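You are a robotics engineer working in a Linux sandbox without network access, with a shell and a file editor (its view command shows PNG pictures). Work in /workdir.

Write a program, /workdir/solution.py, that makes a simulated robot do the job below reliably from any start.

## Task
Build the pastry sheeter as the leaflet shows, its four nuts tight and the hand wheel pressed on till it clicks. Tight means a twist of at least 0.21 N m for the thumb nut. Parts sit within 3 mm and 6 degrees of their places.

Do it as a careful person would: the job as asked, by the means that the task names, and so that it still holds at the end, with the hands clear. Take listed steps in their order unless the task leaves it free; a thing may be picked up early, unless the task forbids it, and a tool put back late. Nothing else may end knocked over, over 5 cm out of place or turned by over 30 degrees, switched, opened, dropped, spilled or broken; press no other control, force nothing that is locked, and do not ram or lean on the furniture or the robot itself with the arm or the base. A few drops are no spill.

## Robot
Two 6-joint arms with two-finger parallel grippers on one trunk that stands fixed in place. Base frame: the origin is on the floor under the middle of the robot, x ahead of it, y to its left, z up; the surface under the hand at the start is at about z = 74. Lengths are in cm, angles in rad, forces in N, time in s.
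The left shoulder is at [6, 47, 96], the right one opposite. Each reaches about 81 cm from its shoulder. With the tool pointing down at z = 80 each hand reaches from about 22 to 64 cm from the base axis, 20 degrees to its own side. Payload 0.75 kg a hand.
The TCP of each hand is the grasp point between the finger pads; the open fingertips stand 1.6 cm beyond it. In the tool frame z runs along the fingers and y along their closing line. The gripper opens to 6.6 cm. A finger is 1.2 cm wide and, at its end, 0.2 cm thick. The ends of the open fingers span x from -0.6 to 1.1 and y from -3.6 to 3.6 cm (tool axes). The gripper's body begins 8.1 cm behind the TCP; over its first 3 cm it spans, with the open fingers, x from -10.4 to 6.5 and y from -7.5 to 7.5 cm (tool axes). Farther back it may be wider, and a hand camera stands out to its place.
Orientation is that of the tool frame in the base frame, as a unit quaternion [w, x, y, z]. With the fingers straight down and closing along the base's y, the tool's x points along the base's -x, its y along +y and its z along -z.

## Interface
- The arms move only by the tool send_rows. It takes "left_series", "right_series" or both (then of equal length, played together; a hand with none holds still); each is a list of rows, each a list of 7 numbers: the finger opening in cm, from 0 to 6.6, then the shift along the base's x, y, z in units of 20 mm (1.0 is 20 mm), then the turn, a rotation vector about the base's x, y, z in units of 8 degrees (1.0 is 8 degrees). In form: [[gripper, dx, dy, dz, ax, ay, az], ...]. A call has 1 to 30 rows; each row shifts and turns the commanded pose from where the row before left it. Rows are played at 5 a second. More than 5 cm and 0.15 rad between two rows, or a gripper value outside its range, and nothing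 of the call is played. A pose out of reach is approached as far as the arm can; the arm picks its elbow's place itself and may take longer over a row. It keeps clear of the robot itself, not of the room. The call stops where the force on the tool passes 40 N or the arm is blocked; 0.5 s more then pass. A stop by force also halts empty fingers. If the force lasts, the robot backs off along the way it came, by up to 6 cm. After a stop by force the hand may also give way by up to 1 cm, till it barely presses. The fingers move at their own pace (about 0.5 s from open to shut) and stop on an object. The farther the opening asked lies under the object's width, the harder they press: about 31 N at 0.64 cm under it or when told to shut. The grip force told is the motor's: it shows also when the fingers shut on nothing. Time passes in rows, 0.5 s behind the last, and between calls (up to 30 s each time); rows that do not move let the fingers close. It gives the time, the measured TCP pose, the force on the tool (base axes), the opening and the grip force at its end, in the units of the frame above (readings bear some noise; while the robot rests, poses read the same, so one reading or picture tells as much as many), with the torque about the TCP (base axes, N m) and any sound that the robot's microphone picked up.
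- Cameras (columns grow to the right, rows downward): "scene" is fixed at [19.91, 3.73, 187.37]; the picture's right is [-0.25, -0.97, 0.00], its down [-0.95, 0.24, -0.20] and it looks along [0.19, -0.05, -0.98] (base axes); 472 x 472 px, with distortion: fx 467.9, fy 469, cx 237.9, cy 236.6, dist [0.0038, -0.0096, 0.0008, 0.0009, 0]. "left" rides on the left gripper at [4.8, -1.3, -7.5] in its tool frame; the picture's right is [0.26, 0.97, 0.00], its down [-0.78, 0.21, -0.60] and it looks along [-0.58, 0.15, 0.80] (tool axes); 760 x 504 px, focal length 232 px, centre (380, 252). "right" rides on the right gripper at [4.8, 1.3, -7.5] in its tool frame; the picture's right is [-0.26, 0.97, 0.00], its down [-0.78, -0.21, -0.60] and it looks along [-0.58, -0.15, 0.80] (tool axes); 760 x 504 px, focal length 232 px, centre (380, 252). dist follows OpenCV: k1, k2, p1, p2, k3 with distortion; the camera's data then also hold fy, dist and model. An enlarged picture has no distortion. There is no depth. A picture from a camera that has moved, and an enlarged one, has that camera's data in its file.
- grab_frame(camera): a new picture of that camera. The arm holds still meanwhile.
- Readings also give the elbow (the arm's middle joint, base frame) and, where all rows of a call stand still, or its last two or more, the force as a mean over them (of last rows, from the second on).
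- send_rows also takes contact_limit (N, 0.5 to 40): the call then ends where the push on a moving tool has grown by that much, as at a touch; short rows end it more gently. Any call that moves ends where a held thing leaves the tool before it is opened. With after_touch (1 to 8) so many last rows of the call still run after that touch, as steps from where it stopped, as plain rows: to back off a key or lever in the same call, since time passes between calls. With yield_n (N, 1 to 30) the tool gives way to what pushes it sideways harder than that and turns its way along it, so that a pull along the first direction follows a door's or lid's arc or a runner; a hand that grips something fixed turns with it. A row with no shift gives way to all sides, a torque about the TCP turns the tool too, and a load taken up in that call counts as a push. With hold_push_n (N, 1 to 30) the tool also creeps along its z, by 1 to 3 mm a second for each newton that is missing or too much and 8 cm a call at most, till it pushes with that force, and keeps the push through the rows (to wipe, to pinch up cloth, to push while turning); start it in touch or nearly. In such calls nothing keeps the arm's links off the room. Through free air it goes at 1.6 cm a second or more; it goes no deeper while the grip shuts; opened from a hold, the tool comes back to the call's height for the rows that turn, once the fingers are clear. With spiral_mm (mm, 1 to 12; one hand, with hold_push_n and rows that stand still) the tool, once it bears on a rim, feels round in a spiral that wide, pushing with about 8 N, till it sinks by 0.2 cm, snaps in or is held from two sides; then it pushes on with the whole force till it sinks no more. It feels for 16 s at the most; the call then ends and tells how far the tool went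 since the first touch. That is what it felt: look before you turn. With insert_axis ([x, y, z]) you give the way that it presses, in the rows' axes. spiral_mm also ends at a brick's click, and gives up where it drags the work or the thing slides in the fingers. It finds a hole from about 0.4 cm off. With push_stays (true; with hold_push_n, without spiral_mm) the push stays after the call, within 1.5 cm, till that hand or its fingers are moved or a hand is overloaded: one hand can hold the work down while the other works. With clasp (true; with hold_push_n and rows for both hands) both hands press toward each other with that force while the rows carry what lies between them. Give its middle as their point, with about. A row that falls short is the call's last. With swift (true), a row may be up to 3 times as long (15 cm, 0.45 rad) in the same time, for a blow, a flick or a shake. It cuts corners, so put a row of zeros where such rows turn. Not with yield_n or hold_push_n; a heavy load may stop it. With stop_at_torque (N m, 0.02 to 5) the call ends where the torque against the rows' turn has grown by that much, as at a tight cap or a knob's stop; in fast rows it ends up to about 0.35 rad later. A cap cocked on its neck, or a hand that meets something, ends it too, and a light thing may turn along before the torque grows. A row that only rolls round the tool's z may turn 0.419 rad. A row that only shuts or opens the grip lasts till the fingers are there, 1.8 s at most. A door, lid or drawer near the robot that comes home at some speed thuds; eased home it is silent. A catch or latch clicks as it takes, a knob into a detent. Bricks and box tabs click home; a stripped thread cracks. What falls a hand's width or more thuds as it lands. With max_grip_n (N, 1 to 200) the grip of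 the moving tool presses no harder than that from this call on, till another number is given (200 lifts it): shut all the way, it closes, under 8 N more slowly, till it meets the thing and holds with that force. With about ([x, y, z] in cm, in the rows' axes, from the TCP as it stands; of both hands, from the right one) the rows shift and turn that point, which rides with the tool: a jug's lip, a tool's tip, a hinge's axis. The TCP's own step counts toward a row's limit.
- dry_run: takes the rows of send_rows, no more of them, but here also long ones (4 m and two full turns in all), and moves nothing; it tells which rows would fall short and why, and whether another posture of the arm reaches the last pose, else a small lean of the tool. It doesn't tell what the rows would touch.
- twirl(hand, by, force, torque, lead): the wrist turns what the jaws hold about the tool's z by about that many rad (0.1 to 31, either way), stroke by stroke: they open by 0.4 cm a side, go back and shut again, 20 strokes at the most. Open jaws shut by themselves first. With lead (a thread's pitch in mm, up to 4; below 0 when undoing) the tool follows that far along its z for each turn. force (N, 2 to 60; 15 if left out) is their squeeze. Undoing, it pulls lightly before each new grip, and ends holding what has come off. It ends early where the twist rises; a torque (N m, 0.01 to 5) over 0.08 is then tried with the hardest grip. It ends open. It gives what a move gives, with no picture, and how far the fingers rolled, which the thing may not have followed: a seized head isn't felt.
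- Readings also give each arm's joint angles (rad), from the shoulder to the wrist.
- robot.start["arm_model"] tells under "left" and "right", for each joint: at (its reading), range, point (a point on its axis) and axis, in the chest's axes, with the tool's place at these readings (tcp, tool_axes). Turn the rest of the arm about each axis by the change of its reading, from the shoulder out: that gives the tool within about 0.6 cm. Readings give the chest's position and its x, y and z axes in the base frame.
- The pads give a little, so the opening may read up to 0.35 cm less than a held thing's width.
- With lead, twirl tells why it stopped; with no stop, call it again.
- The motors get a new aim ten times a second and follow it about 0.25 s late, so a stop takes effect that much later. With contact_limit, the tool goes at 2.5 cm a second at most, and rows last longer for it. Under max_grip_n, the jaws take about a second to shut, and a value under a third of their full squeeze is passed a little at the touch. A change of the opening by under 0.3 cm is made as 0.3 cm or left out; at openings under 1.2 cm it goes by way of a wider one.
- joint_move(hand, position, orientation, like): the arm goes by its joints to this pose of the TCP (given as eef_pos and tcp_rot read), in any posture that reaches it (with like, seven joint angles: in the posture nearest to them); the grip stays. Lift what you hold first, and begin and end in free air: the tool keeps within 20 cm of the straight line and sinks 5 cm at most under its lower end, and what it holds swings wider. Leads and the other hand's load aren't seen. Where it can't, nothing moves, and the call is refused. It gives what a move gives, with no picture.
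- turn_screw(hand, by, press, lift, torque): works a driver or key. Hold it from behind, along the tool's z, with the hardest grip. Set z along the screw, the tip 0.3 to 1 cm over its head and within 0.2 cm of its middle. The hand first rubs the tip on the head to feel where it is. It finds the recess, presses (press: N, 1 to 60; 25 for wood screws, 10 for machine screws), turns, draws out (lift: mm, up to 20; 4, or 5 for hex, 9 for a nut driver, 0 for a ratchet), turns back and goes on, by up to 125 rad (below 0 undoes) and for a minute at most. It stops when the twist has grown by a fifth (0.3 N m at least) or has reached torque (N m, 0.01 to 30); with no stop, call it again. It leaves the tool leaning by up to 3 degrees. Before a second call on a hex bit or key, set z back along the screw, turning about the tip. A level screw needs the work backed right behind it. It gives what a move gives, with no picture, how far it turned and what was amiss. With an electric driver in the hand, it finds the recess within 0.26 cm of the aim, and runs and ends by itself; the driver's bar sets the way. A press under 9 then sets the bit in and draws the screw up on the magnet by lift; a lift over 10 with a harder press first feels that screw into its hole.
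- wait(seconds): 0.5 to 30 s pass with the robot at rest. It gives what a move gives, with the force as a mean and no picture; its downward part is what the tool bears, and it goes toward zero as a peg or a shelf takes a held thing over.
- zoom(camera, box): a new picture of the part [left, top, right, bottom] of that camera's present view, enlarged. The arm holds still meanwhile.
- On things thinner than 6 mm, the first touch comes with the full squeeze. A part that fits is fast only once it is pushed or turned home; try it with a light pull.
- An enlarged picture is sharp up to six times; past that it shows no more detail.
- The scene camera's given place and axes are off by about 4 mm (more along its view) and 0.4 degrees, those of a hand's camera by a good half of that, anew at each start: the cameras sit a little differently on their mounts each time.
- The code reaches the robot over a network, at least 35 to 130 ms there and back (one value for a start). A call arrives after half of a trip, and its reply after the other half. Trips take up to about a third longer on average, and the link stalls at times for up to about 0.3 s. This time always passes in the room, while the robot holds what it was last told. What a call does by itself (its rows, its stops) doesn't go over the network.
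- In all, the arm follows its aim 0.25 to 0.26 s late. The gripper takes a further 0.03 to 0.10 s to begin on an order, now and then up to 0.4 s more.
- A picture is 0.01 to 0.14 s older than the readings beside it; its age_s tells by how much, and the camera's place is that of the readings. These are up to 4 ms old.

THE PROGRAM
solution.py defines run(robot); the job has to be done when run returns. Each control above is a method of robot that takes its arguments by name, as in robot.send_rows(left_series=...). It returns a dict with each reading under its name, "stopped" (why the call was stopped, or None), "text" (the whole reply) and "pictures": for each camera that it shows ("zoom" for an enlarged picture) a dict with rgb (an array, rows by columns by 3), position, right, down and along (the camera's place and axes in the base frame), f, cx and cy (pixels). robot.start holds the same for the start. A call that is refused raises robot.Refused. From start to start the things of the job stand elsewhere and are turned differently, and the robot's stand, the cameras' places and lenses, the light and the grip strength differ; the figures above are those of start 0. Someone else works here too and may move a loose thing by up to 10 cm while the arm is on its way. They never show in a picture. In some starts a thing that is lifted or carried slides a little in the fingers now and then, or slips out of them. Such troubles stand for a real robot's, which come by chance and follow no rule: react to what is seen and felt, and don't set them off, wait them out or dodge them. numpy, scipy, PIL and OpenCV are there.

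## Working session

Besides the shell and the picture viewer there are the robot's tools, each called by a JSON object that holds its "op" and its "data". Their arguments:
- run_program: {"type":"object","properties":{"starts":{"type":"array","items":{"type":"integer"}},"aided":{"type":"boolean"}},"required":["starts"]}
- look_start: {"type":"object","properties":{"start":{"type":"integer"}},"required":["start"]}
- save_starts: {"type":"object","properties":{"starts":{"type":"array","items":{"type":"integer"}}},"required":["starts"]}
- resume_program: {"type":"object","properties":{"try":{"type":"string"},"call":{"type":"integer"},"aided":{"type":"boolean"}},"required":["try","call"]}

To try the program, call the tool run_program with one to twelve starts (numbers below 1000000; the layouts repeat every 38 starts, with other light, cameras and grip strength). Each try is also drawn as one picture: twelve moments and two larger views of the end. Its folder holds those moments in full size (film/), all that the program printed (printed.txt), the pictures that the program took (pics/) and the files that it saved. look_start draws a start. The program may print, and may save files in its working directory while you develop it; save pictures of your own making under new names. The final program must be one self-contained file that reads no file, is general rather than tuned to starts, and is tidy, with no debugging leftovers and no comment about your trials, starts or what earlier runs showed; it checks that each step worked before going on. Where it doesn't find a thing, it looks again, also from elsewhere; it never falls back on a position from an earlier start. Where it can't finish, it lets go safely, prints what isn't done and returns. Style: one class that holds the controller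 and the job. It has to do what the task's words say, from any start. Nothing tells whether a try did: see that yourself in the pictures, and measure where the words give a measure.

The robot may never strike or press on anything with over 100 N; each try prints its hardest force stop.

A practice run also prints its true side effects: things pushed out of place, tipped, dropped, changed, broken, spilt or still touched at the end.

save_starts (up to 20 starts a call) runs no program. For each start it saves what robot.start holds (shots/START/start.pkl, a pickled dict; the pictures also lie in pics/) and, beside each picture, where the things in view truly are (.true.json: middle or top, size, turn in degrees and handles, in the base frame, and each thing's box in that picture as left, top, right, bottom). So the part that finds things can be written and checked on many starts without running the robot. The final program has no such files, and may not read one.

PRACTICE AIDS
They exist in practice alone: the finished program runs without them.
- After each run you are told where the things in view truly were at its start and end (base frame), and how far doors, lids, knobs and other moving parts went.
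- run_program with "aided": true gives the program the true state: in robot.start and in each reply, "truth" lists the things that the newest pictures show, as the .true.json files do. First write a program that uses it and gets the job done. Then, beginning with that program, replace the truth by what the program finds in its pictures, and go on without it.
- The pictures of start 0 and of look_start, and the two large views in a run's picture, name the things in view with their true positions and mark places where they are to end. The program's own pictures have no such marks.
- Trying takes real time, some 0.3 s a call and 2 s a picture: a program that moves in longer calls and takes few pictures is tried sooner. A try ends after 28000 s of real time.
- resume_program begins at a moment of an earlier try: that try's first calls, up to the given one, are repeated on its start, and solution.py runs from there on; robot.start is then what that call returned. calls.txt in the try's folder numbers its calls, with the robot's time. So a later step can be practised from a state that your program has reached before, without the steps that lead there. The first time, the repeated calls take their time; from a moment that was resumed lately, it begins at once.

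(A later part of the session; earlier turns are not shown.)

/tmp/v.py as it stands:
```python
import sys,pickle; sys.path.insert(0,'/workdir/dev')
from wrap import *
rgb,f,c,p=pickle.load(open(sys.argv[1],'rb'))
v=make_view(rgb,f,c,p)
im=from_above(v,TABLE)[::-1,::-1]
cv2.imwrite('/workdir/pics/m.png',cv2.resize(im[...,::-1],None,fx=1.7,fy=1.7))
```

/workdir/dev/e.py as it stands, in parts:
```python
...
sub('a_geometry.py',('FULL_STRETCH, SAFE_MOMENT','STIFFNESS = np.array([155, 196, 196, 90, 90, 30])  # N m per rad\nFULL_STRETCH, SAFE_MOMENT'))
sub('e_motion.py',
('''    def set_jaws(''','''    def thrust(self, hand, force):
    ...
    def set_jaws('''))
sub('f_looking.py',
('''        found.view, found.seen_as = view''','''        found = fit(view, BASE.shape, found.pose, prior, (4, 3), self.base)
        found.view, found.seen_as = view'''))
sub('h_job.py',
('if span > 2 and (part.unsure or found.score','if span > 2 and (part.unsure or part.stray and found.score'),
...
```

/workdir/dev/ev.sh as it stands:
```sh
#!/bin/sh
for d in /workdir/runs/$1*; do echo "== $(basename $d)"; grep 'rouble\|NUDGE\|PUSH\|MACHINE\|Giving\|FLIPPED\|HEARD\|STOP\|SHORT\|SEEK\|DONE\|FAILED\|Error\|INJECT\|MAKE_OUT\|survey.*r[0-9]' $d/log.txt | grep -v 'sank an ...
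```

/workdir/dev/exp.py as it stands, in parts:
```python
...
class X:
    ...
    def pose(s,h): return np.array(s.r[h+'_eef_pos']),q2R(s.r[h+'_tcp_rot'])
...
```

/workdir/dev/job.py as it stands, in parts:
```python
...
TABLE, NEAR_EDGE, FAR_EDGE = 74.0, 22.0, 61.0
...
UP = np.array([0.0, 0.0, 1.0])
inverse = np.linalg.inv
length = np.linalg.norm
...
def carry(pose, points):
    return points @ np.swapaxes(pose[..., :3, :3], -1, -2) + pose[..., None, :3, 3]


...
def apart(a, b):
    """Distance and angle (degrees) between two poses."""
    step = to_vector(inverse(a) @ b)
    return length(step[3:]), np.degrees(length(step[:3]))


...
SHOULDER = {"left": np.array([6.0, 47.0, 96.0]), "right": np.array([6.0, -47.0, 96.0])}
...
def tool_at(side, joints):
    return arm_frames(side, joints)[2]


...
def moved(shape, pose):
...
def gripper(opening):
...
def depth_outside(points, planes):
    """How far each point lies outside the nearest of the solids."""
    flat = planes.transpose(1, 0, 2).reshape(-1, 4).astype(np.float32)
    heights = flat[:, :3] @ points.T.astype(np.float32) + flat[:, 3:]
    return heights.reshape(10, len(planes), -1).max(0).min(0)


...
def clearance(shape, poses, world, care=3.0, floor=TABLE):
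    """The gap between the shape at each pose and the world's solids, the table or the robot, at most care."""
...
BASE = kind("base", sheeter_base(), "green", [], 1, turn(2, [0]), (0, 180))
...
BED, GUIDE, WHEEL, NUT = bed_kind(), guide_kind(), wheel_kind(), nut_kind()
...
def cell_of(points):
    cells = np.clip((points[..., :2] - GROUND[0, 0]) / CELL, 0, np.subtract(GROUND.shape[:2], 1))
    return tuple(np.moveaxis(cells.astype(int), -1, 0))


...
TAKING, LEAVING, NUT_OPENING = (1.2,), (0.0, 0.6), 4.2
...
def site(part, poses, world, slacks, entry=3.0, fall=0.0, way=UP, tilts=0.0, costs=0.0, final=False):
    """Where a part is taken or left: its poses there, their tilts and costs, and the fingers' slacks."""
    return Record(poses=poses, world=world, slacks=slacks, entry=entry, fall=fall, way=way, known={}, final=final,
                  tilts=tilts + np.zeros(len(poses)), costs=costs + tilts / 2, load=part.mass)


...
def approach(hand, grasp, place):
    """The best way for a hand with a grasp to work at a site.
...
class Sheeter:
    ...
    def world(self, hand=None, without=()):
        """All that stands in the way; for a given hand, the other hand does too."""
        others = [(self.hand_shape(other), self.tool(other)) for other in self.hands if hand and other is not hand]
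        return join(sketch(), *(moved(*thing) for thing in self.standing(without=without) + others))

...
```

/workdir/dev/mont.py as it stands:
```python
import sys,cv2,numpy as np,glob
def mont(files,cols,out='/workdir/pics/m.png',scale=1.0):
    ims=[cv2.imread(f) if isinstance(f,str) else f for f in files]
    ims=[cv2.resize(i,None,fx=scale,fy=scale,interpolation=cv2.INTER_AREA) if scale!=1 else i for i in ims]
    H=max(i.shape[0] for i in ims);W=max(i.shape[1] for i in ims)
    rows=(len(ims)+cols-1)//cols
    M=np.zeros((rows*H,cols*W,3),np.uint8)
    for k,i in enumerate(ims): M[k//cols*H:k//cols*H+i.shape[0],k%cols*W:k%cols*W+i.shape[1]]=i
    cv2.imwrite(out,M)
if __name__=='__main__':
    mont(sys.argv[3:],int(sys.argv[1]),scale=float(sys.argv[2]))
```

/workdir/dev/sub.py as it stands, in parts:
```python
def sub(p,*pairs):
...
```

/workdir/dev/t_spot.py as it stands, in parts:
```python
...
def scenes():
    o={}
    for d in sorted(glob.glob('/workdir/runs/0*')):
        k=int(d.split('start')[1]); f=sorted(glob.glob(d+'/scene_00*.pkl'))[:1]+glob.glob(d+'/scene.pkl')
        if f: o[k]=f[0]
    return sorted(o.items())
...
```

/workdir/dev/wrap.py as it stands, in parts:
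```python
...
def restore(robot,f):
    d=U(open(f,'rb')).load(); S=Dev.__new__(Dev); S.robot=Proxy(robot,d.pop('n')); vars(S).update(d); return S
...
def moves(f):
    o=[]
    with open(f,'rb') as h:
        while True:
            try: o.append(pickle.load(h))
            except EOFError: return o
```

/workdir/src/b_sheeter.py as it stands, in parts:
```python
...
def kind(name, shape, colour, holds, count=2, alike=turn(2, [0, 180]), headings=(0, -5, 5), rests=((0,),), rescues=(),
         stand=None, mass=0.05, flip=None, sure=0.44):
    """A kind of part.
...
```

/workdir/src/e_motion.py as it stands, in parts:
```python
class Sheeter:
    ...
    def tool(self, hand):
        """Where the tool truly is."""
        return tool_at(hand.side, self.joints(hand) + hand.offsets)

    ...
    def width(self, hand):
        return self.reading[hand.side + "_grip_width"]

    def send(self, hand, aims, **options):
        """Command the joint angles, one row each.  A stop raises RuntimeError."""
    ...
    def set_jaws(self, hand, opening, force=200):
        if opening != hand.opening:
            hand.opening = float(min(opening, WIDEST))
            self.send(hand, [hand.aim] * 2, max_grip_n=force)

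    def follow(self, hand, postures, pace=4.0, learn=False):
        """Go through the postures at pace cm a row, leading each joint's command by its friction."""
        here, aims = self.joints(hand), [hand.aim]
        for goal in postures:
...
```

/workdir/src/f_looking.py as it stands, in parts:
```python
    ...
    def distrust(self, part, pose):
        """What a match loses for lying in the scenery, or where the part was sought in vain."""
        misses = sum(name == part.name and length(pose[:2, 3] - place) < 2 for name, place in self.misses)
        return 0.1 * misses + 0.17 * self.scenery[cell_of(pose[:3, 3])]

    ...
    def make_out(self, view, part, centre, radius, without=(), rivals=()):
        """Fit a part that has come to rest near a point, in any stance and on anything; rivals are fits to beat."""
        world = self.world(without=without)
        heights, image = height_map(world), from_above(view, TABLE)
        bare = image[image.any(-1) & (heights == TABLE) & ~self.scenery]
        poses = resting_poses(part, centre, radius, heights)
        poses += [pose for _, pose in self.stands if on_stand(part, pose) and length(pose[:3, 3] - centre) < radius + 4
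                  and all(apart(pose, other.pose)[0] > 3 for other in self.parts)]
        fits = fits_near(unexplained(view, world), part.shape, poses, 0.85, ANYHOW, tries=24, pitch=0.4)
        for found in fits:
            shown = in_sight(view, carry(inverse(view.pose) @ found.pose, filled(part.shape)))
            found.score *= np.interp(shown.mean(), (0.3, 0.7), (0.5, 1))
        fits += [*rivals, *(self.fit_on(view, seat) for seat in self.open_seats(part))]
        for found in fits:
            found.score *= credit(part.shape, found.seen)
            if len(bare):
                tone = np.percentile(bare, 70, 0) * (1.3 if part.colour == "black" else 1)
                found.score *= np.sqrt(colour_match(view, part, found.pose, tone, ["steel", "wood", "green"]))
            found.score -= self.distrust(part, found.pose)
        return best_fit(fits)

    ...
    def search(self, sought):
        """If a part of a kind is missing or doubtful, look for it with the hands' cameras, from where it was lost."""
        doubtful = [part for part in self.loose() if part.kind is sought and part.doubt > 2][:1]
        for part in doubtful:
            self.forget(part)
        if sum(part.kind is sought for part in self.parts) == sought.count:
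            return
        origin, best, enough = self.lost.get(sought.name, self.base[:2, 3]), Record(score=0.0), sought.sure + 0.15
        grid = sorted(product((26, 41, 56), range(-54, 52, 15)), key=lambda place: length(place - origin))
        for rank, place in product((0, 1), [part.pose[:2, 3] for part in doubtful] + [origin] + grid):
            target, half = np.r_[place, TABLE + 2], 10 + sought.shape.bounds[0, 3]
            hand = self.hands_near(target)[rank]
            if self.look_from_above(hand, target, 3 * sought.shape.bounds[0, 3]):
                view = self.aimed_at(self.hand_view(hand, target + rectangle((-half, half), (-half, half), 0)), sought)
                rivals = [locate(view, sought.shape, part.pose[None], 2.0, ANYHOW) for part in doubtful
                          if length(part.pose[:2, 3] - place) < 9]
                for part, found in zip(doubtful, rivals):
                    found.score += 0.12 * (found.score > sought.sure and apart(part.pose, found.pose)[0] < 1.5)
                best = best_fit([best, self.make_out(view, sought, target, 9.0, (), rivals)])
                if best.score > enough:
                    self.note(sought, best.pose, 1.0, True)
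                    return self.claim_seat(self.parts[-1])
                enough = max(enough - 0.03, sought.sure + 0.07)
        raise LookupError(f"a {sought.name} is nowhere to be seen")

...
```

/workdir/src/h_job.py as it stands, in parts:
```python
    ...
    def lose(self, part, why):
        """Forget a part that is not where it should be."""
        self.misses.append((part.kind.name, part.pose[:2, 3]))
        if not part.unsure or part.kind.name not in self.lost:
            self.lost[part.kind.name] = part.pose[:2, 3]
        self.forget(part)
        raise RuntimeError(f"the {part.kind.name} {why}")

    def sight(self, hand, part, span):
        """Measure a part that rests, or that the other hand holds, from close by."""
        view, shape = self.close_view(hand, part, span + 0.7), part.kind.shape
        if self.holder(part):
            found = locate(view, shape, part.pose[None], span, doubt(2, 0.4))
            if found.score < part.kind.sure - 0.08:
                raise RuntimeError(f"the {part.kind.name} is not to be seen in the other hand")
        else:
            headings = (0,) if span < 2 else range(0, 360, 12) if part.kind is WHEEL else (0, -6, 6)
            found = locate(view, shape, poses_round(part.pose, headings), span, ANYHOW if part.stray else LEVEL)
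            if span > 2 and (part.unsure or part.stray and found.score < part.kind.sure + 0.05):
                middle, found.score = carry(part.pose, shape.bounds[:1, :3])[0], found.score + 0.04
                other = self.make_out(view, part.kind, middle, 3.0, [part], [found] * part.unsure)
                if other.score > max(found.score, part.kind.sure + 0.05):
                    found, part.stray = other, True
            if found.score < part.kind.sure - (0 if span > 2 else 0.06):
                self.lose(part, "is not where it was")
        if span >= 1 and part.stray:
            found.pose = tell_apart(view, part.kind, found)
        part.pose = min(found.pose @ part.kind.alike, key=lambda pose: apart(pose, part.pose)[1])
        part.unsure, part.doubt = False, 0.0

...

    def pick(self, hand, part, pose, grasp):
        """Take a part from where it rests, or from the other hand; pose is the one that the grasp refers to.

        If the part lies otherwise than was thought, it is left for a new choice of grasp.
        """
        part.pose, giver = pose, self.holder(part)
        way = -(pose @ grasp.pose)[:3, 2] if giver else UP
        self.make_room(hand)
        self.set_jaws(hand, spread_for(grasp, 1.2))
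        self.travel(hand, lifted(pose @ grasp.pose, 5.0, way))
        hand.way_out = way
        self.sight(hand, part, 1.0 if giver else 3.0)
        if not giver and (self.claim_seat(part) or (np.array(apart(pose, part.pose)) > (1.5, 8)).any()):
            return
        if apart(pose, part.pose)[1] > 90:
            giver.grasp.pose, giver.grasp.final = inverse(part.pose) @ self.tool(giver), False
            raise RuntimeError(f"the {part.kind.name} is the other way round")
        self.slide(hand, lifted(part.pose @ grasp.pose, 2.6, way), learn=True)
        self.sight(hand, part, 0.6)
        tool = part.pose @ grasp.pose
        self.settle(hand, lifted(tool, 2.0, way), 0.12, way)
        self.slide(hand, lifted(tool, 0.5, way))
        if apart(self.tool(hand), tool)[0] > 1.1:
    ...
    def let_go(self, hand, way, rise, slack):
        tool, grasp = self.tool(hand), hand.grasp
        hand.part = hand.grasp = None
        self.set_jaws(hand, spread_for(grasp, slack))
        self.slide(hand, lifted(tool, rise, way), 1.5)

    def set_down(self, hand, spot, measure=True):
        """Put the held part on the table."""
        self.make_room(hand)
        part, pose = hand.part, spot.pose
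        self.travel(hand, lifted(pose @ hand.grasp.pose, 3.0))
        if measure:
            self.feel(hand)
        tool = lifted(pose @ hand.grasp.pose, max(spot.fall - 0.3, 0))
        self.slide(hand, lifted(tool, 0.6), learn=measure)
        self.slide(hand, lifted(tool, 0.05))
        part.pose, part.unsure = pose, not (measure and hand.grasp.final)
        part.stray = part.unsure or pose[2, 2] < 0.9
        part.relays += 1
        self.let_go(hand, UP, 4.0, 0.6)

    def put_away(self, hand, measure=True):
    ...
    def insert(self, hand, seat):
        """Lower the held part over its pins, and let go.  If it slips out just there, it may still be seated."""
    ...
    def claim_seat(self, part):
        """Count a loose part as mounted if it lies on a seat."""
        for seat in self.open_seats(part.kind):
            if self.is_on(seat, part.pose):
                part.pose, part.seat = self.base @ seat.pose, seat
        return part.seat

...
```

```bash
cd /workdir && export OMP_NUM_THREADS=1 OPENBLAS_NUM_THREADS=1 && cat > /tmp/p.py <<'EOF'
import sys; sys.path.insert(0,'/workdir/dev')
from sub import sub
sub('h_job.py',("if not part.unsure or part.kind.name not in self.lost:","if part.relays or not part.unsure:"))
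sub('f_looking.py',
('''        """What a match loses for lying in the scenery, or where the part was sought in vain."""''','''        """What a match loses for lying in the scenery, out of reach, or where the part was sought in vain."""'''),
("""        return 0.1 * misses + 0.17 * self.scenery[cell_of(pose[:3, 3])]""",
"""        remote = min(length((pose[:3, 3] - shoulder)[:2]) for shoulder in SHOULDER.values()) > 76
        return 0.1 * misses + 0.17 * self.scenery[cell_of(pose[:3, 3])] + 0.15 * remote"""),
("""            found.score *= np.interp(shown.mean(), (0.3, 0.7), (0.5, 1))
""","""            perched = carry(found.pose, part.shape.corners)[:, 2].min() > TABLE + 1.5
            found.score = found.score * np.interp(shown.mean(), (0.3, 0.7), (0.5, 1)) - perched * (0.04 if lost else 0.2)
"""),
("""        world = self.world(without=without)
        heights, image =""","""        world, lost = self.world(without=without), part.name in self.lost
        heights, image ="""),
("enough = max(enough - 0.03, sought.sure + 0.07)","enough = max(enough - (0.02 if sought.name in self.lost else 0.005), sought.sure + 0.07)"))
EOF
python3 /tmp/p.py && ./mk.sh; cd dev; python3 -c "
from t_spot import *
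f=dict(scenes())[5]; print(f); os.system('python3 /tmp/v.py '+f)" 2>/dev/null; grep -B12 -A6 'STOP 73' ../runs/048_start30/log.txt | cut -c1-250
```

```text
/workdir/runs/036_start5/scene.pkl
51 m1 calib base [47.36  7.33] yaw -90.4 misfit [1.2 1.6 0.7 0.7 0.9 0.8 0.5 0.3 0.6 0.7] scene [0.35 0.08]
    left [-0.79  0.12  0.1   1.76 -1.78 -1.38] mm[-1.   0.3  3.9] deg[ 0.3 -0.2 -0.2]
    right [-0.3   0.39 -0.68  0.18  0.31 -1.68] mm[-1.2 -0.2  2.4] deg[-0.3  0.1  0.1]
60 m2 survey brpl(44,-16) dobe(52,35) dobe(61,35) loro(33,38) shro(41,38) hawh(63,-2) rebl(31,-14) rebl(34,-21) blbl(31,-9) blbl(67,-25) whbl(30,-26) whbl(31,-33) dogu(61,-21) dogu(58,-12) thnu(30,8) thnu(30,0) thnu(32,18) thnu(63,9)
60 m2 plan thumb nut 1s cost 16.2 left +0.0/-30 via [49. 25. 74.] table
    64 sight thumb nut sc 0.57 n 74 mm[ 1.1 -0.  -0.7] deg[0. 0. 6.]
    65 slide [3.6 4.7 1.1] F[6. 0. 6.] d57.7
    66 sight thumb nut sc 0.49 n 76 mm[ 0.3  0.2 -0.3] deg[ 0.2  0.  -0. ]
    71 settle 5 mm[ 0.4 -6.8 -1.1] deg[0.3 0.1 0.5]
    72 slide [7.2 3.  7.7] F[-7. 21. 13.] d57.7
Trouble: the fingers do not get round the thumb nut
72 m2 RECOVER [4.0, 6.6]
   STOP 73 send_rows stopped in row 6 (left hand): the force on the tool passed its limit at 40 N (the readings are from 
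Trouble: stopped in row 6 (left hand): the force on the tool passed its limit at 40 N (the readings are from after the stop); the commanded pose is now the measured one
73 m2 RECOVER [4.0, 6.6]
    74 slide [ 5.6 -4.  16.7] F[-1.  1. -7.] d57.9
86 m3 MACHINE sc 0.67 mm[-0.1 -0.6 -0.3] deg[-0.4  0.3  0.5]
    88 sight_base base sc 0.60 n 562 mm[-0.1 -0.9  0.2] deg[-0.3  0.2  0.2]
88 m3 MACHINE sc 0.60 mm[-0.1 -0.9  0.2] deg[-0.3  0.2  0.2]
```

View /workdir/pics/m.png

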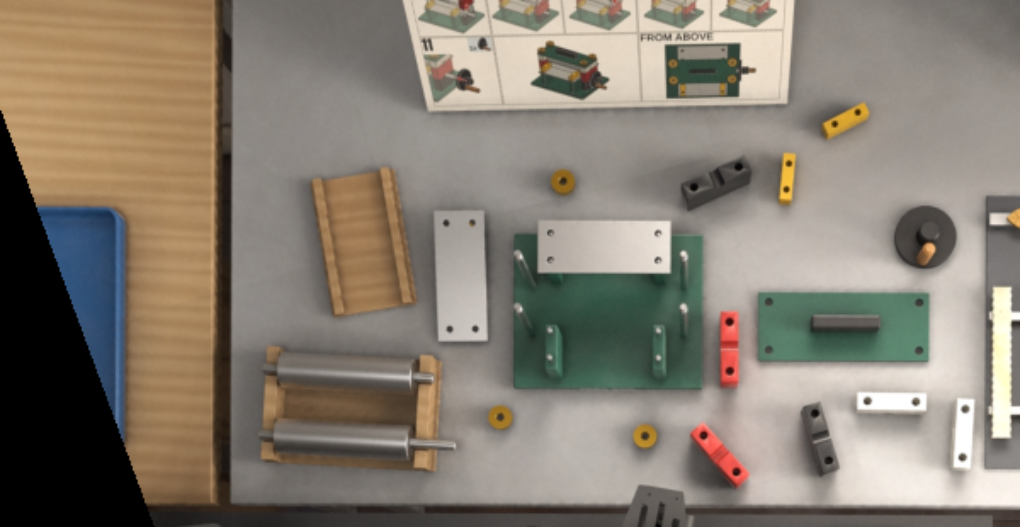

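```bash
cd /workdir/dev && export OMP_NUM_THREADS=1 OPENBLAS_NUM_THREADS=1 && cat > /tmp/t.py <<'EOF'
import sys; sys.path.insert(0,'/workdir/dev')
from wrap import *
class R: start=None; Refused=Exception
S=restore(R,'../runs/048_start30/state_0060_surveyed.pkl'); h=S.hands[0]
W=moved(BASE.shape,S.base)
for m in moves('../runs/048_start30/moves.pkl'):
    if 62<m['n']<75:
        T=tool_at('left',m['q']+h.offsets); G=gripper(4.0)
        d=depth_outside(carry(inverse(T),W.dots),G.planes); k=d.argmin()
        print(m['n'],m['who'][1:3],T[:3,3],'cl %.2f'%clearance(G,T[None],W,floor=0)[0],'at',carry(inverse(T),W.dots)[k],W.dots[k],np.round(m['F']),((m['aims'][-1]-m['q'])*1000).round())
print(T)
EOF
python3 /tmp/t.py; sed -n '/^9[0-9] m\|^1[01][0-9] m/p;/    9[0-9] \|    10[0-9] /p' ../runs/048_start30/log.txt | cut -c1-120 | head -20; python3 mont.py 2 .6 ../runs/048_start30/ov/0064*.jpg ../runs/048_start30/ov/0066*.jpg
```

```text
63 ['travel', 'pick'] [62.24  9.1  80.8 ] cl 0.82 at [ -7.94   3.12 -13.11] [50.51 16.38 88.15] [-0. -0.  3.] [ 0. -7. -5. -6. -2.  4.]
65 ['slide', 'slide'] [62.42  9.62 78.45] cl 0.01 at [ -7.62   2.31 -13.72] [50.51 16.38 86.44] [6. 0. 6.] [-11.  -4.  -0.   2.  -1. -28.]
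67 ['slide', 'slide'] [62.45  9.73 77.89] cl 0.04 at [ -7.78   2.33 -13.42] [50.51 16.38 85.58] [-13.  15.   9.] [-12.  -4.  -5. -10.  -6. -14.]
68 ['slide', 'slide'] [62.45  9.74 77.86] cl 0.03 at [ -7.79   2.33 -13.43] [50.51 16.38 85.58] [-18.  19.   6.] [-12.  -5.  -4. -11.  -9. -13.]
69 ['slide', 'slide'] [62.46  9.75 77.79] cl 0.04 at [ -7.76   2.33 -13.48] [50.51 16.38 85.58] [-4. 12.  9.] [-12.  -7.   6. -11.  -9. -13.]
70 ['slide', 'slide'] [62.45  9.68 77.79] cl 0.03 at [ -7.75   2.33 -13.52] [50.51 16.38 85.58] [16.  3.  3.] [-13. -29.   4.  -4.  -5. -19.]
71 ['slide', 'slide'] [62.44  9.7  77.81] cl 0.05 at [ -7.74   2.34 -13.49] [50.51 16.38 85.58] [21.  1.  3.] [-13. -28.   3.  -0.   0. -20.]
72 ['slide', 'slide'] [62.75  9.45 76.97] cl -0.02 at [ -7.9    2.28 -13.8 ] [50.51 16.38 84.72] [-7. 21. 13.] [-11.  -3.   0. -13.  -5. -12.]
73 ['slide', 'slide'] [62.41  9.74 77.05] cl -0.04 at [ -7.89   2.27 -13.31] [50.51 16.38 84.72] [13. -8. -0.] [   1. -113.  -18.   -7.   45.    3.]
74 ['slide', 'slide'] [62.98  9.34 82.72] cl 0.06 at [ -9.31   2.35 -11.93] [50.51 16.38 88.15] [-1.  1. -7.] [ -0. -48.  27.   2. -16.   2.]
[[ 0.66 -0.63  0.41 62.98]
 [-0.55 -0.77 -0.31  9.34]
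 [ 0.51 -0.02 -0.86 82.72]
 [ 0.    0.    0.    1.  ]]
99 m3 survey 
99 m3 plan thumb nut 1s cost 53.0 left +0.0/-30 via [54. 49. 74.] table
    102 sight thumb nut sc 0.57 n 74 mm[ 0.1 -0.1  0. ] deg[-0.  0.  6.]
    103 slide [-2.3  0.8 -3.7] F[-7.  6.  4.] d58.0
    104 sight thumb nut sc 0.56 n 74 mm[ 0.2 -0.1 -0. ] deg[-0.1 -0.   0. ]
    106 settle 2 mm[-0.8  0.1  1. ] deg[-0.1 -0.1 -0.3]
    107 slide [ 1.5 -1.9  1.8] F[ 6. -4.  4.] d58.0
114 m3 plan thumb nut 1s cost 7.4 left -0.1/-30 via [47. 44. 74.] table
```

```bash
cd /workdir && export OMP_NUM_THREADS=1 OPENBLAS_NUM_THREADS=1 && cat > /tmp/p.py <<'EOF'
import sys; sys.path.insert(0,'/workdir/dev')
from sub import sub
sub('h_job.py',
("""            headings = (0,) if span < 2 else range(0, 360, 12) if part.kind is WHEEL else (0, -6, 6)
""","""            headings = (0,) if span < 2 or part.kind is NUT and abs(part.pose[2, 2]) > 0.9 else part.kind.headings
"""),
("""    def pick(self, hand, part, pose, grasp):
""","""    def grasp_cost(self, hand, part, grasp):
        return approach(hand, grasp, site(part.kind, part.pose[None], self.world(), TAKING)).cost

    def pick(self, hand, part, pose, grasp):
"""),
("""        hand.way_out = way
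        self.sight(hand, part, 1.0 if giver else 3.0)
        if not giver and (self.claim_seat(part) or (np.array(apart(pose, part.pose)) > (1.5, 8)).any()):
            return
""","""        hand.way_out, cost = way, self.grasp_cost(hand, part, grasp)
        self.sight(hand, part, 1.0 if giver else 3.0)
        changes = np.r_[apart(pose, part.pose), self.grasp_cost(hand, part, grasp) - cost]
        if not giver and (self.claim_seat(part) or (changes > (1.5, 8, 20)).any()):
            return
"""))
EOF
python3 /tmp/p.py && ./mk.sh; cd dev;  SHOW=25 python3 mock.py 33 34
```

```text
33 ok 33s 125M (43,8)96: 
34 ok 38s 135M (48,-13)-92: 1dobe c26 l-6.0/+30 >Ar-1.5/+20
```

{"op": "run_program", "data": {"starts": [33,34,35,36]}}

```text
start 33: the program ran to its end; ended at 1112 s after 742 calls; force stops 0; side effects: none; picture: runs/049_start33/film.png
truly, at the start (base frame, cm): sheeter base middle [42.6, 7.9, 81.1], turned 96.0 degrees; black bearing block middle [29.0, -12.9, 76.1], turned -88.0 degrees; black bearing block middle [28.6, -17.7, 76.1], turned -79.0 degrees; red bearing block middle [27.0, -23.1, 76.2], turned -89.0 degrees; red bearing block middle [28.5, -30.2, 76.2], turned -93.0 degrees; white bearing block middle [52.1, -27.7, 75.2], turned -178.0 degrees; white bearing block middle [26.4, -35.3, 75.2], turned -107.0 degrees; long-axle roller middle [26.9, 30.8, 77.0], turned -175.0 degrees; short-axle roller middle [34.3, 33.0, 77.0], turned -175.0 degrees; steel dough bed middle [47.0, 30.1, 75.4], turned -89.0 degrees; yellow dough guide middle [63.3, -33.6, 74.9], turned -94.0 degrees; steel dough bed middle [56.0, 30.2, 75.4], turned -89.0 degrees; yellow dough guide middle [51.3, -18.8, 74.9], turned 56.0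 degrees; bridge plate middle [38.4, -26.3, 75.5], turned -91.0 degrees; thumb nut middle [24.1, -6.2, 74.7], turned 86.0 degrees; thumb nut middle [28.8, -3.1, 74.7], turned -79.0 degrees
truly, at the end (base frame, cm): sheeter base middle [42.6, 7.9, 81.1], turned 96.0 degrees; black bearing block middle [41.7, 16.7, 77.5], turned -84.0 degrees; black bearing block middle [43.5, -1.0, 77.5], turned 96.0 degrees; red bearing block middle [43.5, -1.0, 81.8], turned 96.0 degrees; red bearing block middle [41.6, 16.7, 81.8], turned 96.0 degrees; white bearing block middle [41.6, 16.7, 85.2], turned 96.0 degrees; white bearing block middle [43.6, -0.9, 85.2], turned 96.0 degrees; long-axle roller middle [42.4, 9.2, 79.6], turned 6.0 degrees; short-axle roller middle [42.6, 7.7, 84.0], turned 6.0 degrees; steel dough bed middle [37.1, 7.2, 81.2], turned -85.0 degrees; yellow dough guide middle [48.8, 2.5, 82.4], turned 96.0 degrees; steel dough bed middle [48.1, 8.4, 81.2], turned -84.0 degrees; yellow dough guide middle [47.4, 14.3, 82.4], turned 96.0 degrees; bridge plate middle [42.6, 7.8, 87.9], turned -84.0 degrees; thumb nut middle [44.5, 16.9, 88.5], turned 88.0 degrees; thumb nut middle [38.9, 16.3, 88.5], turned 9.0 degrees

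start 34: the program ran to its end; ended at 1008 s after 712 calls; force stops 0; side effects: none; picture: runs/049_start34/film.png
truly, at the start (base frame, cm): sheeter base middle [48.3, -12.8, 81.1], turned -92.0 degrees; black bearing block middle [32.0, -24.9, 76.1], turned -102.0 degrees; black bearing block middle [33.1, -31.9, 76.1], turned -94.0 degrees; red bearing block middle [33.5, -37.5, 76.2], turned -90.0 degrees; red bearing block middle [32.5, -44.6, 76.2], turned -40.0 degrees; white bearing block middle [56.7, -30.8, 75.2], turned -6.0 degrees; white bearing block middle [38.6, -51.3, 75.2], turned -89.0 degrees; long-axle roller middle [30.4, 17.5, 77.0], turned -173.0 degrees; short-axle roller middle [37.8, 19.9, 77.0], turned -173.0 degrees; steel dough bed middle [55.1, 15.7, 75.4], turned -74.0 degrees; yellow dough guide middle [53.3, -52.7, 74.9], turned 111.0 degrees; steel dough bed middle [63.8, 18.2, 75.4], turned -74.0 degrees; yellow dough guide middle [61.9, -19.6, 74.9], turned 137.0 degrees; bridge plate middle [44.2, -36.0, 75.5], turned -94.0 degrees; thumb nut middle [43.8, 3.4, 74.7], turned -74.0 degrees; thumb nut middle [33.0, -11.9, 74.7], turned -100.0 degrees
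truly, at the end (base frame, cm): sheeter base middle [48.3, -12.7, 81.1], turned -92.0 degrees; black bearing block middle [48.6, -3.9, 77.5], turned 88.0 degrees; black bearing block middle [47.9, -21.6, 77.5], turned -92.0 degrees; red bearing block middle [47.9, -21.6, 81.8], turned 88.0 degrees; red bearing block middle [48.6, -3.9, 81.8], turned 88.0 degrees; white bearing block middle [47.9, -21.6, 85.2], turned 88.0 degrees; long-axle roller middle [48.2, -14.5, 79.6], turned -2.0 degrees; short-axle roller middle [48.2, -12.6, 84.0], turned 178.0 degrees; steel dough bed middle [53.8, -12.9, 81.2], turned -92.0 degrees; yellow dough guide middle [42.5, -18.5, 82.4], turned 88.0 degrees; steel dough bed middle [42.7, -12.6, 81.2], turned -92.0 degrees; yellow dough guide middle [43.0, -6.6, 82.4], turned 87.0 degrees; bridge plate middle [48.3, -12.7, 87.9], turned -92.0 degrees; thumb nut middle [45.7, -3.9, 88.5], turned -4.0 degrees; thumb nut middle [50.8, -21.6, 88.5], turned 28.0 degrees; thumb nut middle [45.2, -21.4, 88.5], turned 151.0 degrees

start 35: the program ran to its end; ended at 1185 s after 786 calls; force stops 1, the hardest at 40 N; side effects: none; picture: runs/049_start35/film.png
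truly, at the start (base frame, cm): sheeter base middle [47.0, 12.5, 81.1], turned -90.0 degrees; black bearing block middle [62.5, 11.4, 76.1], turned -178.0 degrees; black bearing block middle [45.3, -5.0, 76.1], turned -90.0 degrees; red bearing block middle [30.6, -11.6, 76.2], turned -87.0 degrees; red bearing block middle [33.4, -15.5, 76.2], turned -90.0 degrees; white bearing block middle [31.8, -23.0, 75.2], turned -79.0 degrees; white bearing block middle [31.3, -28.7, 75.2], turned -84.0 degrees; long-axle roller middle [30.6, 41.1, 77.0], turned 170.0 degrees; short-axle roller middle [38.4, 41.3, 77.0], turned 170.0 degrees; steel dough bed middle [51.5, 36.4, 75.4], turned -106.0 degrees; yellow dough guide middle [55.2, -4.5, 74.9], turned -84.0 degrees; steel dough bed middle [60.1, 33.9, 75.4], turned -106.0 degrees; yellow dough guide middle [34.5, -7.2, 74.9], turned 102.0 degrees; bridge plate middle [46.3, -18.5, 75.5], turned -90.0 degrees; thumb nut middle [30.8, 22.9, 74.7], turned -47.0 degrees; thumb nut middle [31.9, 16.5, 74.7], turned -155.0 degrees
truly, at the end (base frame, cm): sheeter base middle [47.0, 12.5, 81.1], turned -90.0 degrees; black bearing block middle [47.0, 21.4, 77.5], turned 90.0 degrees; black bearing block middle [47.1, 3.8, 77.5], turned 90.0 degrees; red bearing block middle [47.1, 3.7, 81.8], turned 90.0 degrees; red bearing block middle [47.0, 21.4, 81.8], turned -90.0 degrees; white bearing block middle [47.1, 3.7, 85.2], turned 90.0 degrees; white bearing block middle [47.0, 21.4, 85.2], turned -90.0 degrees; long-axle roller middle [47.1, 11.2, 79.6], turned -180.0 degrees; short-axle roller middle [47.0, 12.5, 84.0], turned 0.0 degrees; steel dough bed middle [52.6, 12.4, 81.2], turned 90.0 degrees; yellow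 dough guide middle [41.6, 18.4, 82.4], turned -90.0 degrees; steel dough bed middle [41.4, 12.6, 81.2], turned -90.0 degrees; yellow dough guide middle [41.4, 6.5, 82.4], turned 91.0 degrees; bridge plate middle [47.1, 12.5, 87.9], turned -90.0 degrees; thumb nut middle [44.2, 3.7, 88.5], turned 82.0 degrees; thumb nut middle [49.8, 21.3, 88.5], turned -177.0 degrees

start 36: the program ran to its end; ended at 1619 s after 673 calls; force stops 0; side effects: sh low1 is still touched; picture: runs/049_start36/film.png
truly, at the start (base frame, cm): sheeter base middle [45.4, -3.1, 81.1], turned -88.0 degrees; black bearing block middle [35.0, -18.3, 76.1], turned -78.0 degrees; black bearing block middle [26.3, -29.6, 76.1], turned -129.0 degrees; red bearing block middle [61.5, -9.5, 76.2], turned 31.0 degrees; red bearing block middle [25.3, -38.1, 76.2], turned -95.0 degrees; white bearing block middle [28.4, -42.3, 75.2], turned -87.0 degrees; white bearing block middle [28.9, -46.1, 75.2], turned -90.0 degrees; long-axle roller middle [25.6, 19.4, 77.0], turned -180.0 degrees; short-axle roller middle [33.2, 20.9, 77.0], turned -180.0 degrees; steel dough bed middle [44.9, 22.6, 75.4], turned -103.0 degrees; yellow dough guide middle [55.3, -29.8, 74.9], turned 113.0 degrees; steel dough bed middle [53.6, 20.5, 75.4], turned -103.0 degrees; yellow dough guide middle [62.3, -26.4, 74.9], turned -121.0 degrees; bridge plate middle [39.6, -35.0, 75.5], turned -84.0 degrees; thumb nut middle [32.3, -11.3, 74.7], turned 126.0 degrees; thumb nut middle [28.4, -3.9, 74.7], turned 128.0 degrees
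truly, at the end (base frame, cm): sheeter base middle [45.4, -3.1, 81.1], turned -88.0 degrees; black bearing block middle [45.6, -11.9, 77.5], turned 93.0 degrees; black bearing block middle [9.9, -22.5, 95.5], turned 80.0 degrees; red bearing block middle [61.5, -9.5, 76.2], turned 31.0 degrees; red bearing block middle [25.3, -38.1, 76.2], turned -95.0 degrees; white bearing block middle [28.4, -42.3, 75.2], turned -87.0 degrees; white bearing block middle [28.9, -46.1, 75.2], turned -90.0 degrees; long-axle roller middle [25.6, 19.4, 77.0], turned -180.0 degrees; short-axle roller middle [33.2, 20.9, 77.0], turned -180.0 degrees; steel dough bed middle [39.8, -3.2, 81.2], turned -88.0 degrees; yellow dough guide middle [40.2, -9.2, 82.4], turned 92.0 degrees; steel dough bed middle [50.9, -2.9, 81.2], turned -88.0 degrees; yellow dough guide middle [39.7, 2.7, 82.4], turned -88.0 degrees; bridge plate middle [39.6, -35.0, 75.5], turned -84.0 degrees; thumb nut middle [32.4, -11.5, 74.7], turned 133.0 degrees; thumb nut middle [28.2, -4.0, 74.7], turned 130.0 degrees
```

```bash
cd /workdir && dev/ev.sh $(ls runs | tail -1 | cut -c1-3) 120 30
```

```text
== 049_start33
317 SEEK [ -1.5 -0.6 -68.5] [ 1.7 -1.7 -0.3]
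397 SEEK [ -1.9 1.8 -39.4] [-2.5 -0.7 0.2]
399 SEEK [ 0. -0.1 -16.7] [ 0.8 0.1 -0. ]
HEARD 619 heard: snap
619 SEEK [ 1.6 -21.8 0.9] [2.5 1. 0.5]
738 SEEK [-0.6 -1.1 -5.3] [ 0.3 -0. 0.6]
742 m24 DONE cpu 102
== 049_start34
238 MAKE_OUT dough gui r3 sc 0.84= n 135 at [ 54. -51.6 73.8] up 1/90 1s
257 SEEK [ -2.2 -2.2 -12.8] [ 0.6 -1.3 -0.6]
424 SEEK [ -0.8 -0.3 -74.5] [ 0.9 -2. 0.5]
529 SEEK [ -3. -1.4 -42.8] [ 0.4 -0.3 0.8]
588 SEEK [ 1.3 19.7 -0.1] [-0.4 0.3 -0.6]
589 SEEK thrust 20 [-0.5 0.2 0.2] [ 0. -0.1 0.2]
590 SEEK [-0.5 0.4 -0.6] [ 0.8 -2.7 -2.2]
HEARD 591 heard: snap
591 SEEK thrust 30 [-1.6 1.7 0.7] [-0.2 0.1 0.4]
712 m24 DONE cpu 107
== 049_start35
209 SEEK [ 0. -0.1 -12.8] [ 0.1 0.2 -0.3]
293 MAKE_OUT black blo r3 sc 0.70= n 213 at [46.1 44.5 73.8] up 0/90 2s
410 SEEK [ -1.8 0.2 -48.4] [-0.2 0.3 -0.1]
463 SEEK [ -2. 0.9 -60.1] [-0.6 -0.8 -0.1]
523 SEEK [ -0.1 1.1 -29.7] [ 0.2 -0.2 -0.1]
Trouble: the white block is not where it was
545 m16 survey whbl(37,-24)r0
547 MAKE_OUT white blo r3 sc 0.93= n 176 at [ 36.7 -23.2 73.9] up 0/90 2s
STOP 671 row 2 (right hand): the force on the tool passed its limit at 40 N (the readings are from
671 SEEK [ 2.3 19.2 -0.1] [-0.2 0.6 0.1]
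HEARD 672 heard: snap
672 SEEK thrust 20 [-0.6 1.1 0.6] [-0.2 -0.6 0.5]
786 m24 DONE cpu 117
== 049_start36
STOP 78 row 9 (left hand): the held thing left the tool
STOP 269 row 6 (left hand): the held thing left the tool
282 m7 survey blbl(30,-5)r90
286 MAKE_OUT black blo r3 sc 0.70= n 111 at [29.7 -4.6 74.9] up 90/89 2s
308 MAKE_OUT black blo r3 sc 0.11= n 214 at [ 25.4 -17.8 77.9] up 91/1 2s
Trouble: the black block is not where it was
322 MAKE_OUT black blo r9 sc 0.44 n 136 at [ 20. -19.8 74.9] up 88/87 11s
324 MAKE_OUT black blo r9 sc 0.43 n 122 at [ 20.1 -25.5 74.9] up 88/91 11s
326 MAKE_OUT black blo r9 sc 0.44 n 138 at [19.9 -8.9 74.6] up 85/94 11s
328 MAKE_OUT black blo r9 sc 0.45 n 186 at [ 48. -31. 75.5] up 108/89 11s
332 MAKE_OUT black blo r9 sc 0.29 n 126 at [ 28. -41.9 80.5] up 141/120 12s
336 MAKE_OUT black blo r9 sc 0.43 n 135 at [48.2 -1.5 82.8] up 122/58 12s
340 MAKE_OUT black blo r9 sc 0.42 n 160 at [ 48.7 -37.9 75.7] up 113/90 11s
344 MAKE_OUT black blo r9 sc 0.56 n 163 at [25.4 12. 82.1] up 86/176 11s
349 MAKE_OUT black blo r3 sc 0.45 n 163 at [22.4 10.4 79.3] up 153/69 2s
Trouble: the black block is not where it was
363 MAKE_OUT black blo r9 sc 0.43 n 148 at [ 20. -17.7 74.9] up 88/89 11s
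365 MAKE_OUT black blo r9 sc 0.44 n 122 at [ 20.1 -24.5 75.2] up 88/89 10s
367 MAKE_OUT black blo r9 sc 0.47 n 120 at [20. -9.4 75.3] up 84/87 10s
369 MAKE_OUT black blo r9 sc 0.43 n 177 at [ 47.9 -30.3 75.8] up 109/92 10s
373 MAKE_OUT black blo r9 sc 0.31 n 122 at [ 27.9 -41.9 80.4] up 137/126 10s
377 MAKE_OUT black blo r9 sc 0.57 n 153 at [47.8 -0.7 83.7] up 121/125 11s
382 MAKE_OUT black blo r3 sc 0.27= n 177 at [47.7 -0.3 83.3] up 105/138 2s
Trouble: the black block is not where it was
396 MAKE_OUT black blo r9 sc 0.43 n 122 at [ 20.1 -23.3 75. ] up 88/90 10s
398 MAKE_OUT black blo r9 sc 0.43 n 123 at [ 20.1 -23.1 75.3] up 88/86 10s
400 MAKE_OUT black blo r9 sc 0.45 n 143 at [19.9 -8.2 75. ] up 85/92 10s
402 MAKE_OUT black blo r9 sc 0.48 n 155 at [ 47.8 -30.3 75.9] up 109/95 10s
406 MAKE_OUT black blo r9 sc 0.29 n 128 at [ 28. -41.9 80.4] up 140/122 11s
410 MAKE_OUT black blo r9 sc 0.47 n 162 at [47.3 -1.2 84.3] up 122/125 11s
```

```bash
cd /workdir && sed -n '/STOP 269/,/    322 /p' runs/049_start36/log.txt | cut -c1-130; ls runs/049_start36/ov | grep '^029\|^030' | tr '\n' ' '; python3 dev/mont.py 3 .5 $(ls runs/049_start36/ov/029[3-9]_*.jpg runs/049_start36/ov/030*.jpg runs/049_start36/ov/0322*.jpg | tail -6)
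```

```text
   STOP 269 send_rows stopped in row 6 (left hand): the held thing left the tool; the commanded pose is now the measured o
   HEARD 269 heard: thud
Trouble: stopped in row 6 (left hand): the held thing left the tool; the commanded pose is now the measured one
269 m7 RECOVER [0.0, 2.65]
    271 slide [ 1.3 -1.8 12.1] F[-3.  5. -9.] d55.0
282 m7 survey blbl(30,-5)r90
282 m7 plan black block 3s cost 62.0 right +0.0/+79~ via [ 26. -21.  78.] table
    286 sight black blo sc 0.70 n 111 mm[-0.4 -0.9 -0.3] deg[-0.2  1.3  0.6]
    286 MAKE_OUT black blo r3 sc 0.70= n 111 at [29.7 -4.6 74.9] up 90/89 2s
    287 slide [ 0.1 -2.1 -1.7] F[-5. -5.  7.] d35.9
    288 sight black blo sc 0.63 n 129 mm[0.4 0.2 0. ] deg[ 0.3 -0.  -0.3]
    290 settle 2 mm[1.3 0.1 0.3] deg[-0.   0.1  0.1]
    291 slide [-0.   0.  -0.1] F[-7. -9.  8.] d36.2
    292 settle 1 mm[-0.1 -0.7  0.6] deg[-0.   0.2 -0.1]
    293 shut 4.19
    294 slide [-0.5 -1.5 -1.6] F[  9.   9. -14.] d36.2
    295 feel black blo sc 0.71 n 120 mm[0.4 0.2 0.1] deg[-0.2  2.   0. ]
295 m8 plan black block 2s cost 50.4 right +0.0/+80~ via [ 26. -21.  78.] table
    299 feel black blo sc 0.72 n 121 mm[ 0.  -0.3  0.1] deg[-0.1  0.   0.1]
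    300 slide [0.2 0.6 1.9] F[-10.  -7.   5.] d47.3
    301 slide [-0.4  0.6  0.3] F[-10.  -8.   6.] d47.4
303 m8 plan black block 2s cost 17.9 right +0.0/-50 via [28.  3. 74.] table
    308 sight black blo sc 0.19 n 214 mm[ -0.9 -15.  -28. ] deg[ 2.7 -0.8 -0. ]
    308 MAKE_OUT black blo r3 sc 0.11= n 214 at [ 25.4 -17.8  77.9] up 91/1 2s
Trouble: the black block is not where it was
308 m8 RECOVER [1.2, 4.12]
    309 slide [-0.4 -0.5 -2.6] F[ -1.   0. -11.] d30.9
320 m8 survey 
    322 MAKE_OUT black blo r9 sc 0.44 n 136 at [ 20.  -19.8  74.9] up 88/87 11s
0295_feel.jpg 0299_feel.jpg 0308_make_out.jpg 0308_mo.pkl 0308_sight.jpg 
```

View /workdir/pics/m.png

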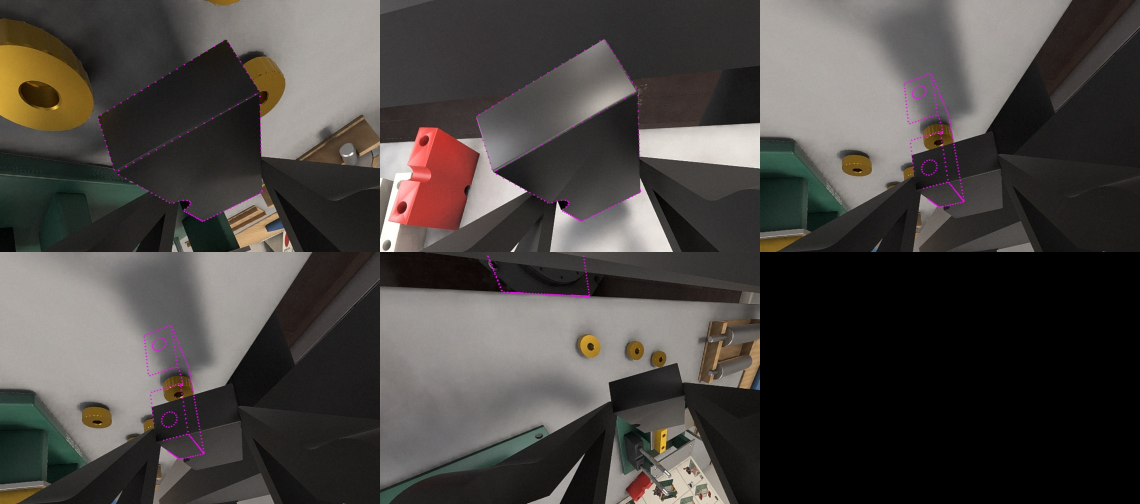

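```bash
cd /workdir && export OMP_NUM_THREADS=1 OPENBLAS_NUM_THREADS=1 && cat > /tmp/p.py <<'EOF'
import sys; sys.path.insert(0,'/workdir/dev')
from sub import sub
sub('h_job.py',
("""        part.relays += 1
        self.let_go(hand, UP, 4.0, 0.6)
""","""        part.relays += 1
        self.let_go(hand, UP, max(4.0, carry(pose, part.kind.shape.corners)[:, 2].max() + 3 - tool[2, 3]), 0.6)
"""))
sub('e_motion.py',
("""            self.send(hand, [hand.aim] * 2, max_grip_n=force)
""","""            self.send(hand, [hand.aim] * 2, max_grip_n=force)
            if 0 < opening < self.width(hand) - 0.6:
                self.set_jaws(hand, self.width(hand) + 1.2)
                raise RuntimeError(f"something is between the fingers of the {hand.side} hand")
"""))
EOF
python3 /tmp/p.py && ./mk.sh; cat dev/main_drop.py; grep -h -B1 'STOP.*left the tool' runs/03[89]*/log.txt runs/04*/log.txt | grep -v '^--' | cut -c1-70 | paste - - | cut -c1-100; grep -c 'STOP.*left the tool' runs/03[89]*/log.txt runs/04*/log.txt | sed 's#runs/##; s#/log.txt##' | tr '\n' ' '
```

```text
import os; os.environ['OMP_NUM_THREADS']=os.environ['OPENBLAS_NUM_THREADS']='1'
import sys; sys.path.insert(0,'/workdir/dev')
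from wrap import *
P_DROP=0.45
class Dropper(Dev):
    due=None
    def send(s,hand,aims,**k):
        who=[f.name for f in traceback.extract_stack()]
        if hand.part and s.due is not None and ('travel' in who or who[-4]=='pick' and 'slide' in who) and 'recover' not in who:
            if len(aims)>s.due:
                n,s.due=s.due,None
                if n: super().send(hand,aims[:n])
                s.log('INJECT',hand.part.kind.name,(s.held_pose(hand)[:3,3]-(0,0,74)).round(),'base',carry(inverse(s.base),s.held_pose(hand)[None,:3,3])[0].round())
                hand.opening=min(6.6,s.width(hand)+.7); super().send(hand,[hand.aim]*2); s.set_jaws(hand,0.0); super().send(hand,[hand.aim]*4)
                raise RuntimeError('injected')
            s.due-=len(aims)
        super().send(hand,aims,**k)
def run(robot):
    s,resumed=begin(robot); s.__class__=Dropper; rng=np.random.default_rng(int(time.time()*1e3)%10**6)
    try:
        s.get_ready(); s.persist(s.fetch_ahead)
        for seat in SEATS[:13]+SEATS[17:]+SEATS[13:17]:
            s.due=int(3+rng.exponential(14)) if rng.random()<P_DROP else None
            try: s.persist(s.mount,seat)
            except (RuntimeError,LookupError) as e:
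                s.log('FAILED seat',seat.kind.name,repr(e))
                if seat.kind.name not in('dough guide','hand wheel') or any(h.part for h in s.hands): raise
        save(s,'end'); s.log('DONE cpu %.0f'%time.process_time())
    except Exception: traceback.print_exc(file=sys.stdout); s.log('FAILED cpu %.0f'%time.process_time())
96 m4 plan dough bed 0s cost 3.8 right -0.1/+30 	   STOP 98 send_rows stopped in row 14 (right hand)
    649 shut 2.68	   STOP 650 send_rows stopped in row 4 (right hand): the held thing le
139 m6 plan dough bed 1s cost 6.6 left +5.9/+43~ via [ 30. -10.  86.] 	   STOP 140 send_rows stopped
427 m13 plan red block 0s cost 5.5 right -0.1/-3 via [28. -4. 74.] tab	   STOP 428 send_rows stopped
378 m11 plan short-axle roller 0s cost 3.8 left +0.1/+20 	   STOP 379 send_rows stopped in row 7 (le
593 m20 plan thumb nut 0s cost 0.4 right +0.0/+0 	   STOP 594 send_rows stopped in row 1 (right hand
75 m2 plan dough bed 1s cost 7.8 left +0.0/-30 	   STOP 78 send_rows stopped in row 9 (left hand): t
268 m7 plan black block 0s cost 5.9 left -0.0/+15 	   STOP 269 send_rows stopped in row 6 (left hand
038_start1:0 038_start10:2 038_start16:0 038_start4:1 040_start22:0 040_start23:0 040_start32:0 040_start9:0 041_start22:0 041_start23:0 041_start29:0 041_start9:0 042_start29:0 042_start9:0 043_start16:1 043_start22:0 043_start25:0 043_start4:0 044_start20:0 044_start22:0 044_start25:0 044_start32:0 045_start21:0 045_start24:0 045_start26:0 045_start27:0 048_start24:0 048_start28:0 048_start30:0 048_start31:2 049_start33:0 049_start34:0 049_start35:0 049_start36:2 
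```

```bash
cd /workdir && sed -i 's/^P_DROP=0.45/P_DROP=0.13; CAP[0]=38/; s/s.get_ready(); s.persist/s.persist(s.get_ready); s.persist/' dev/main_drop.py && cp dev/main_drop.py solution.py
```

```text
(no output)
```

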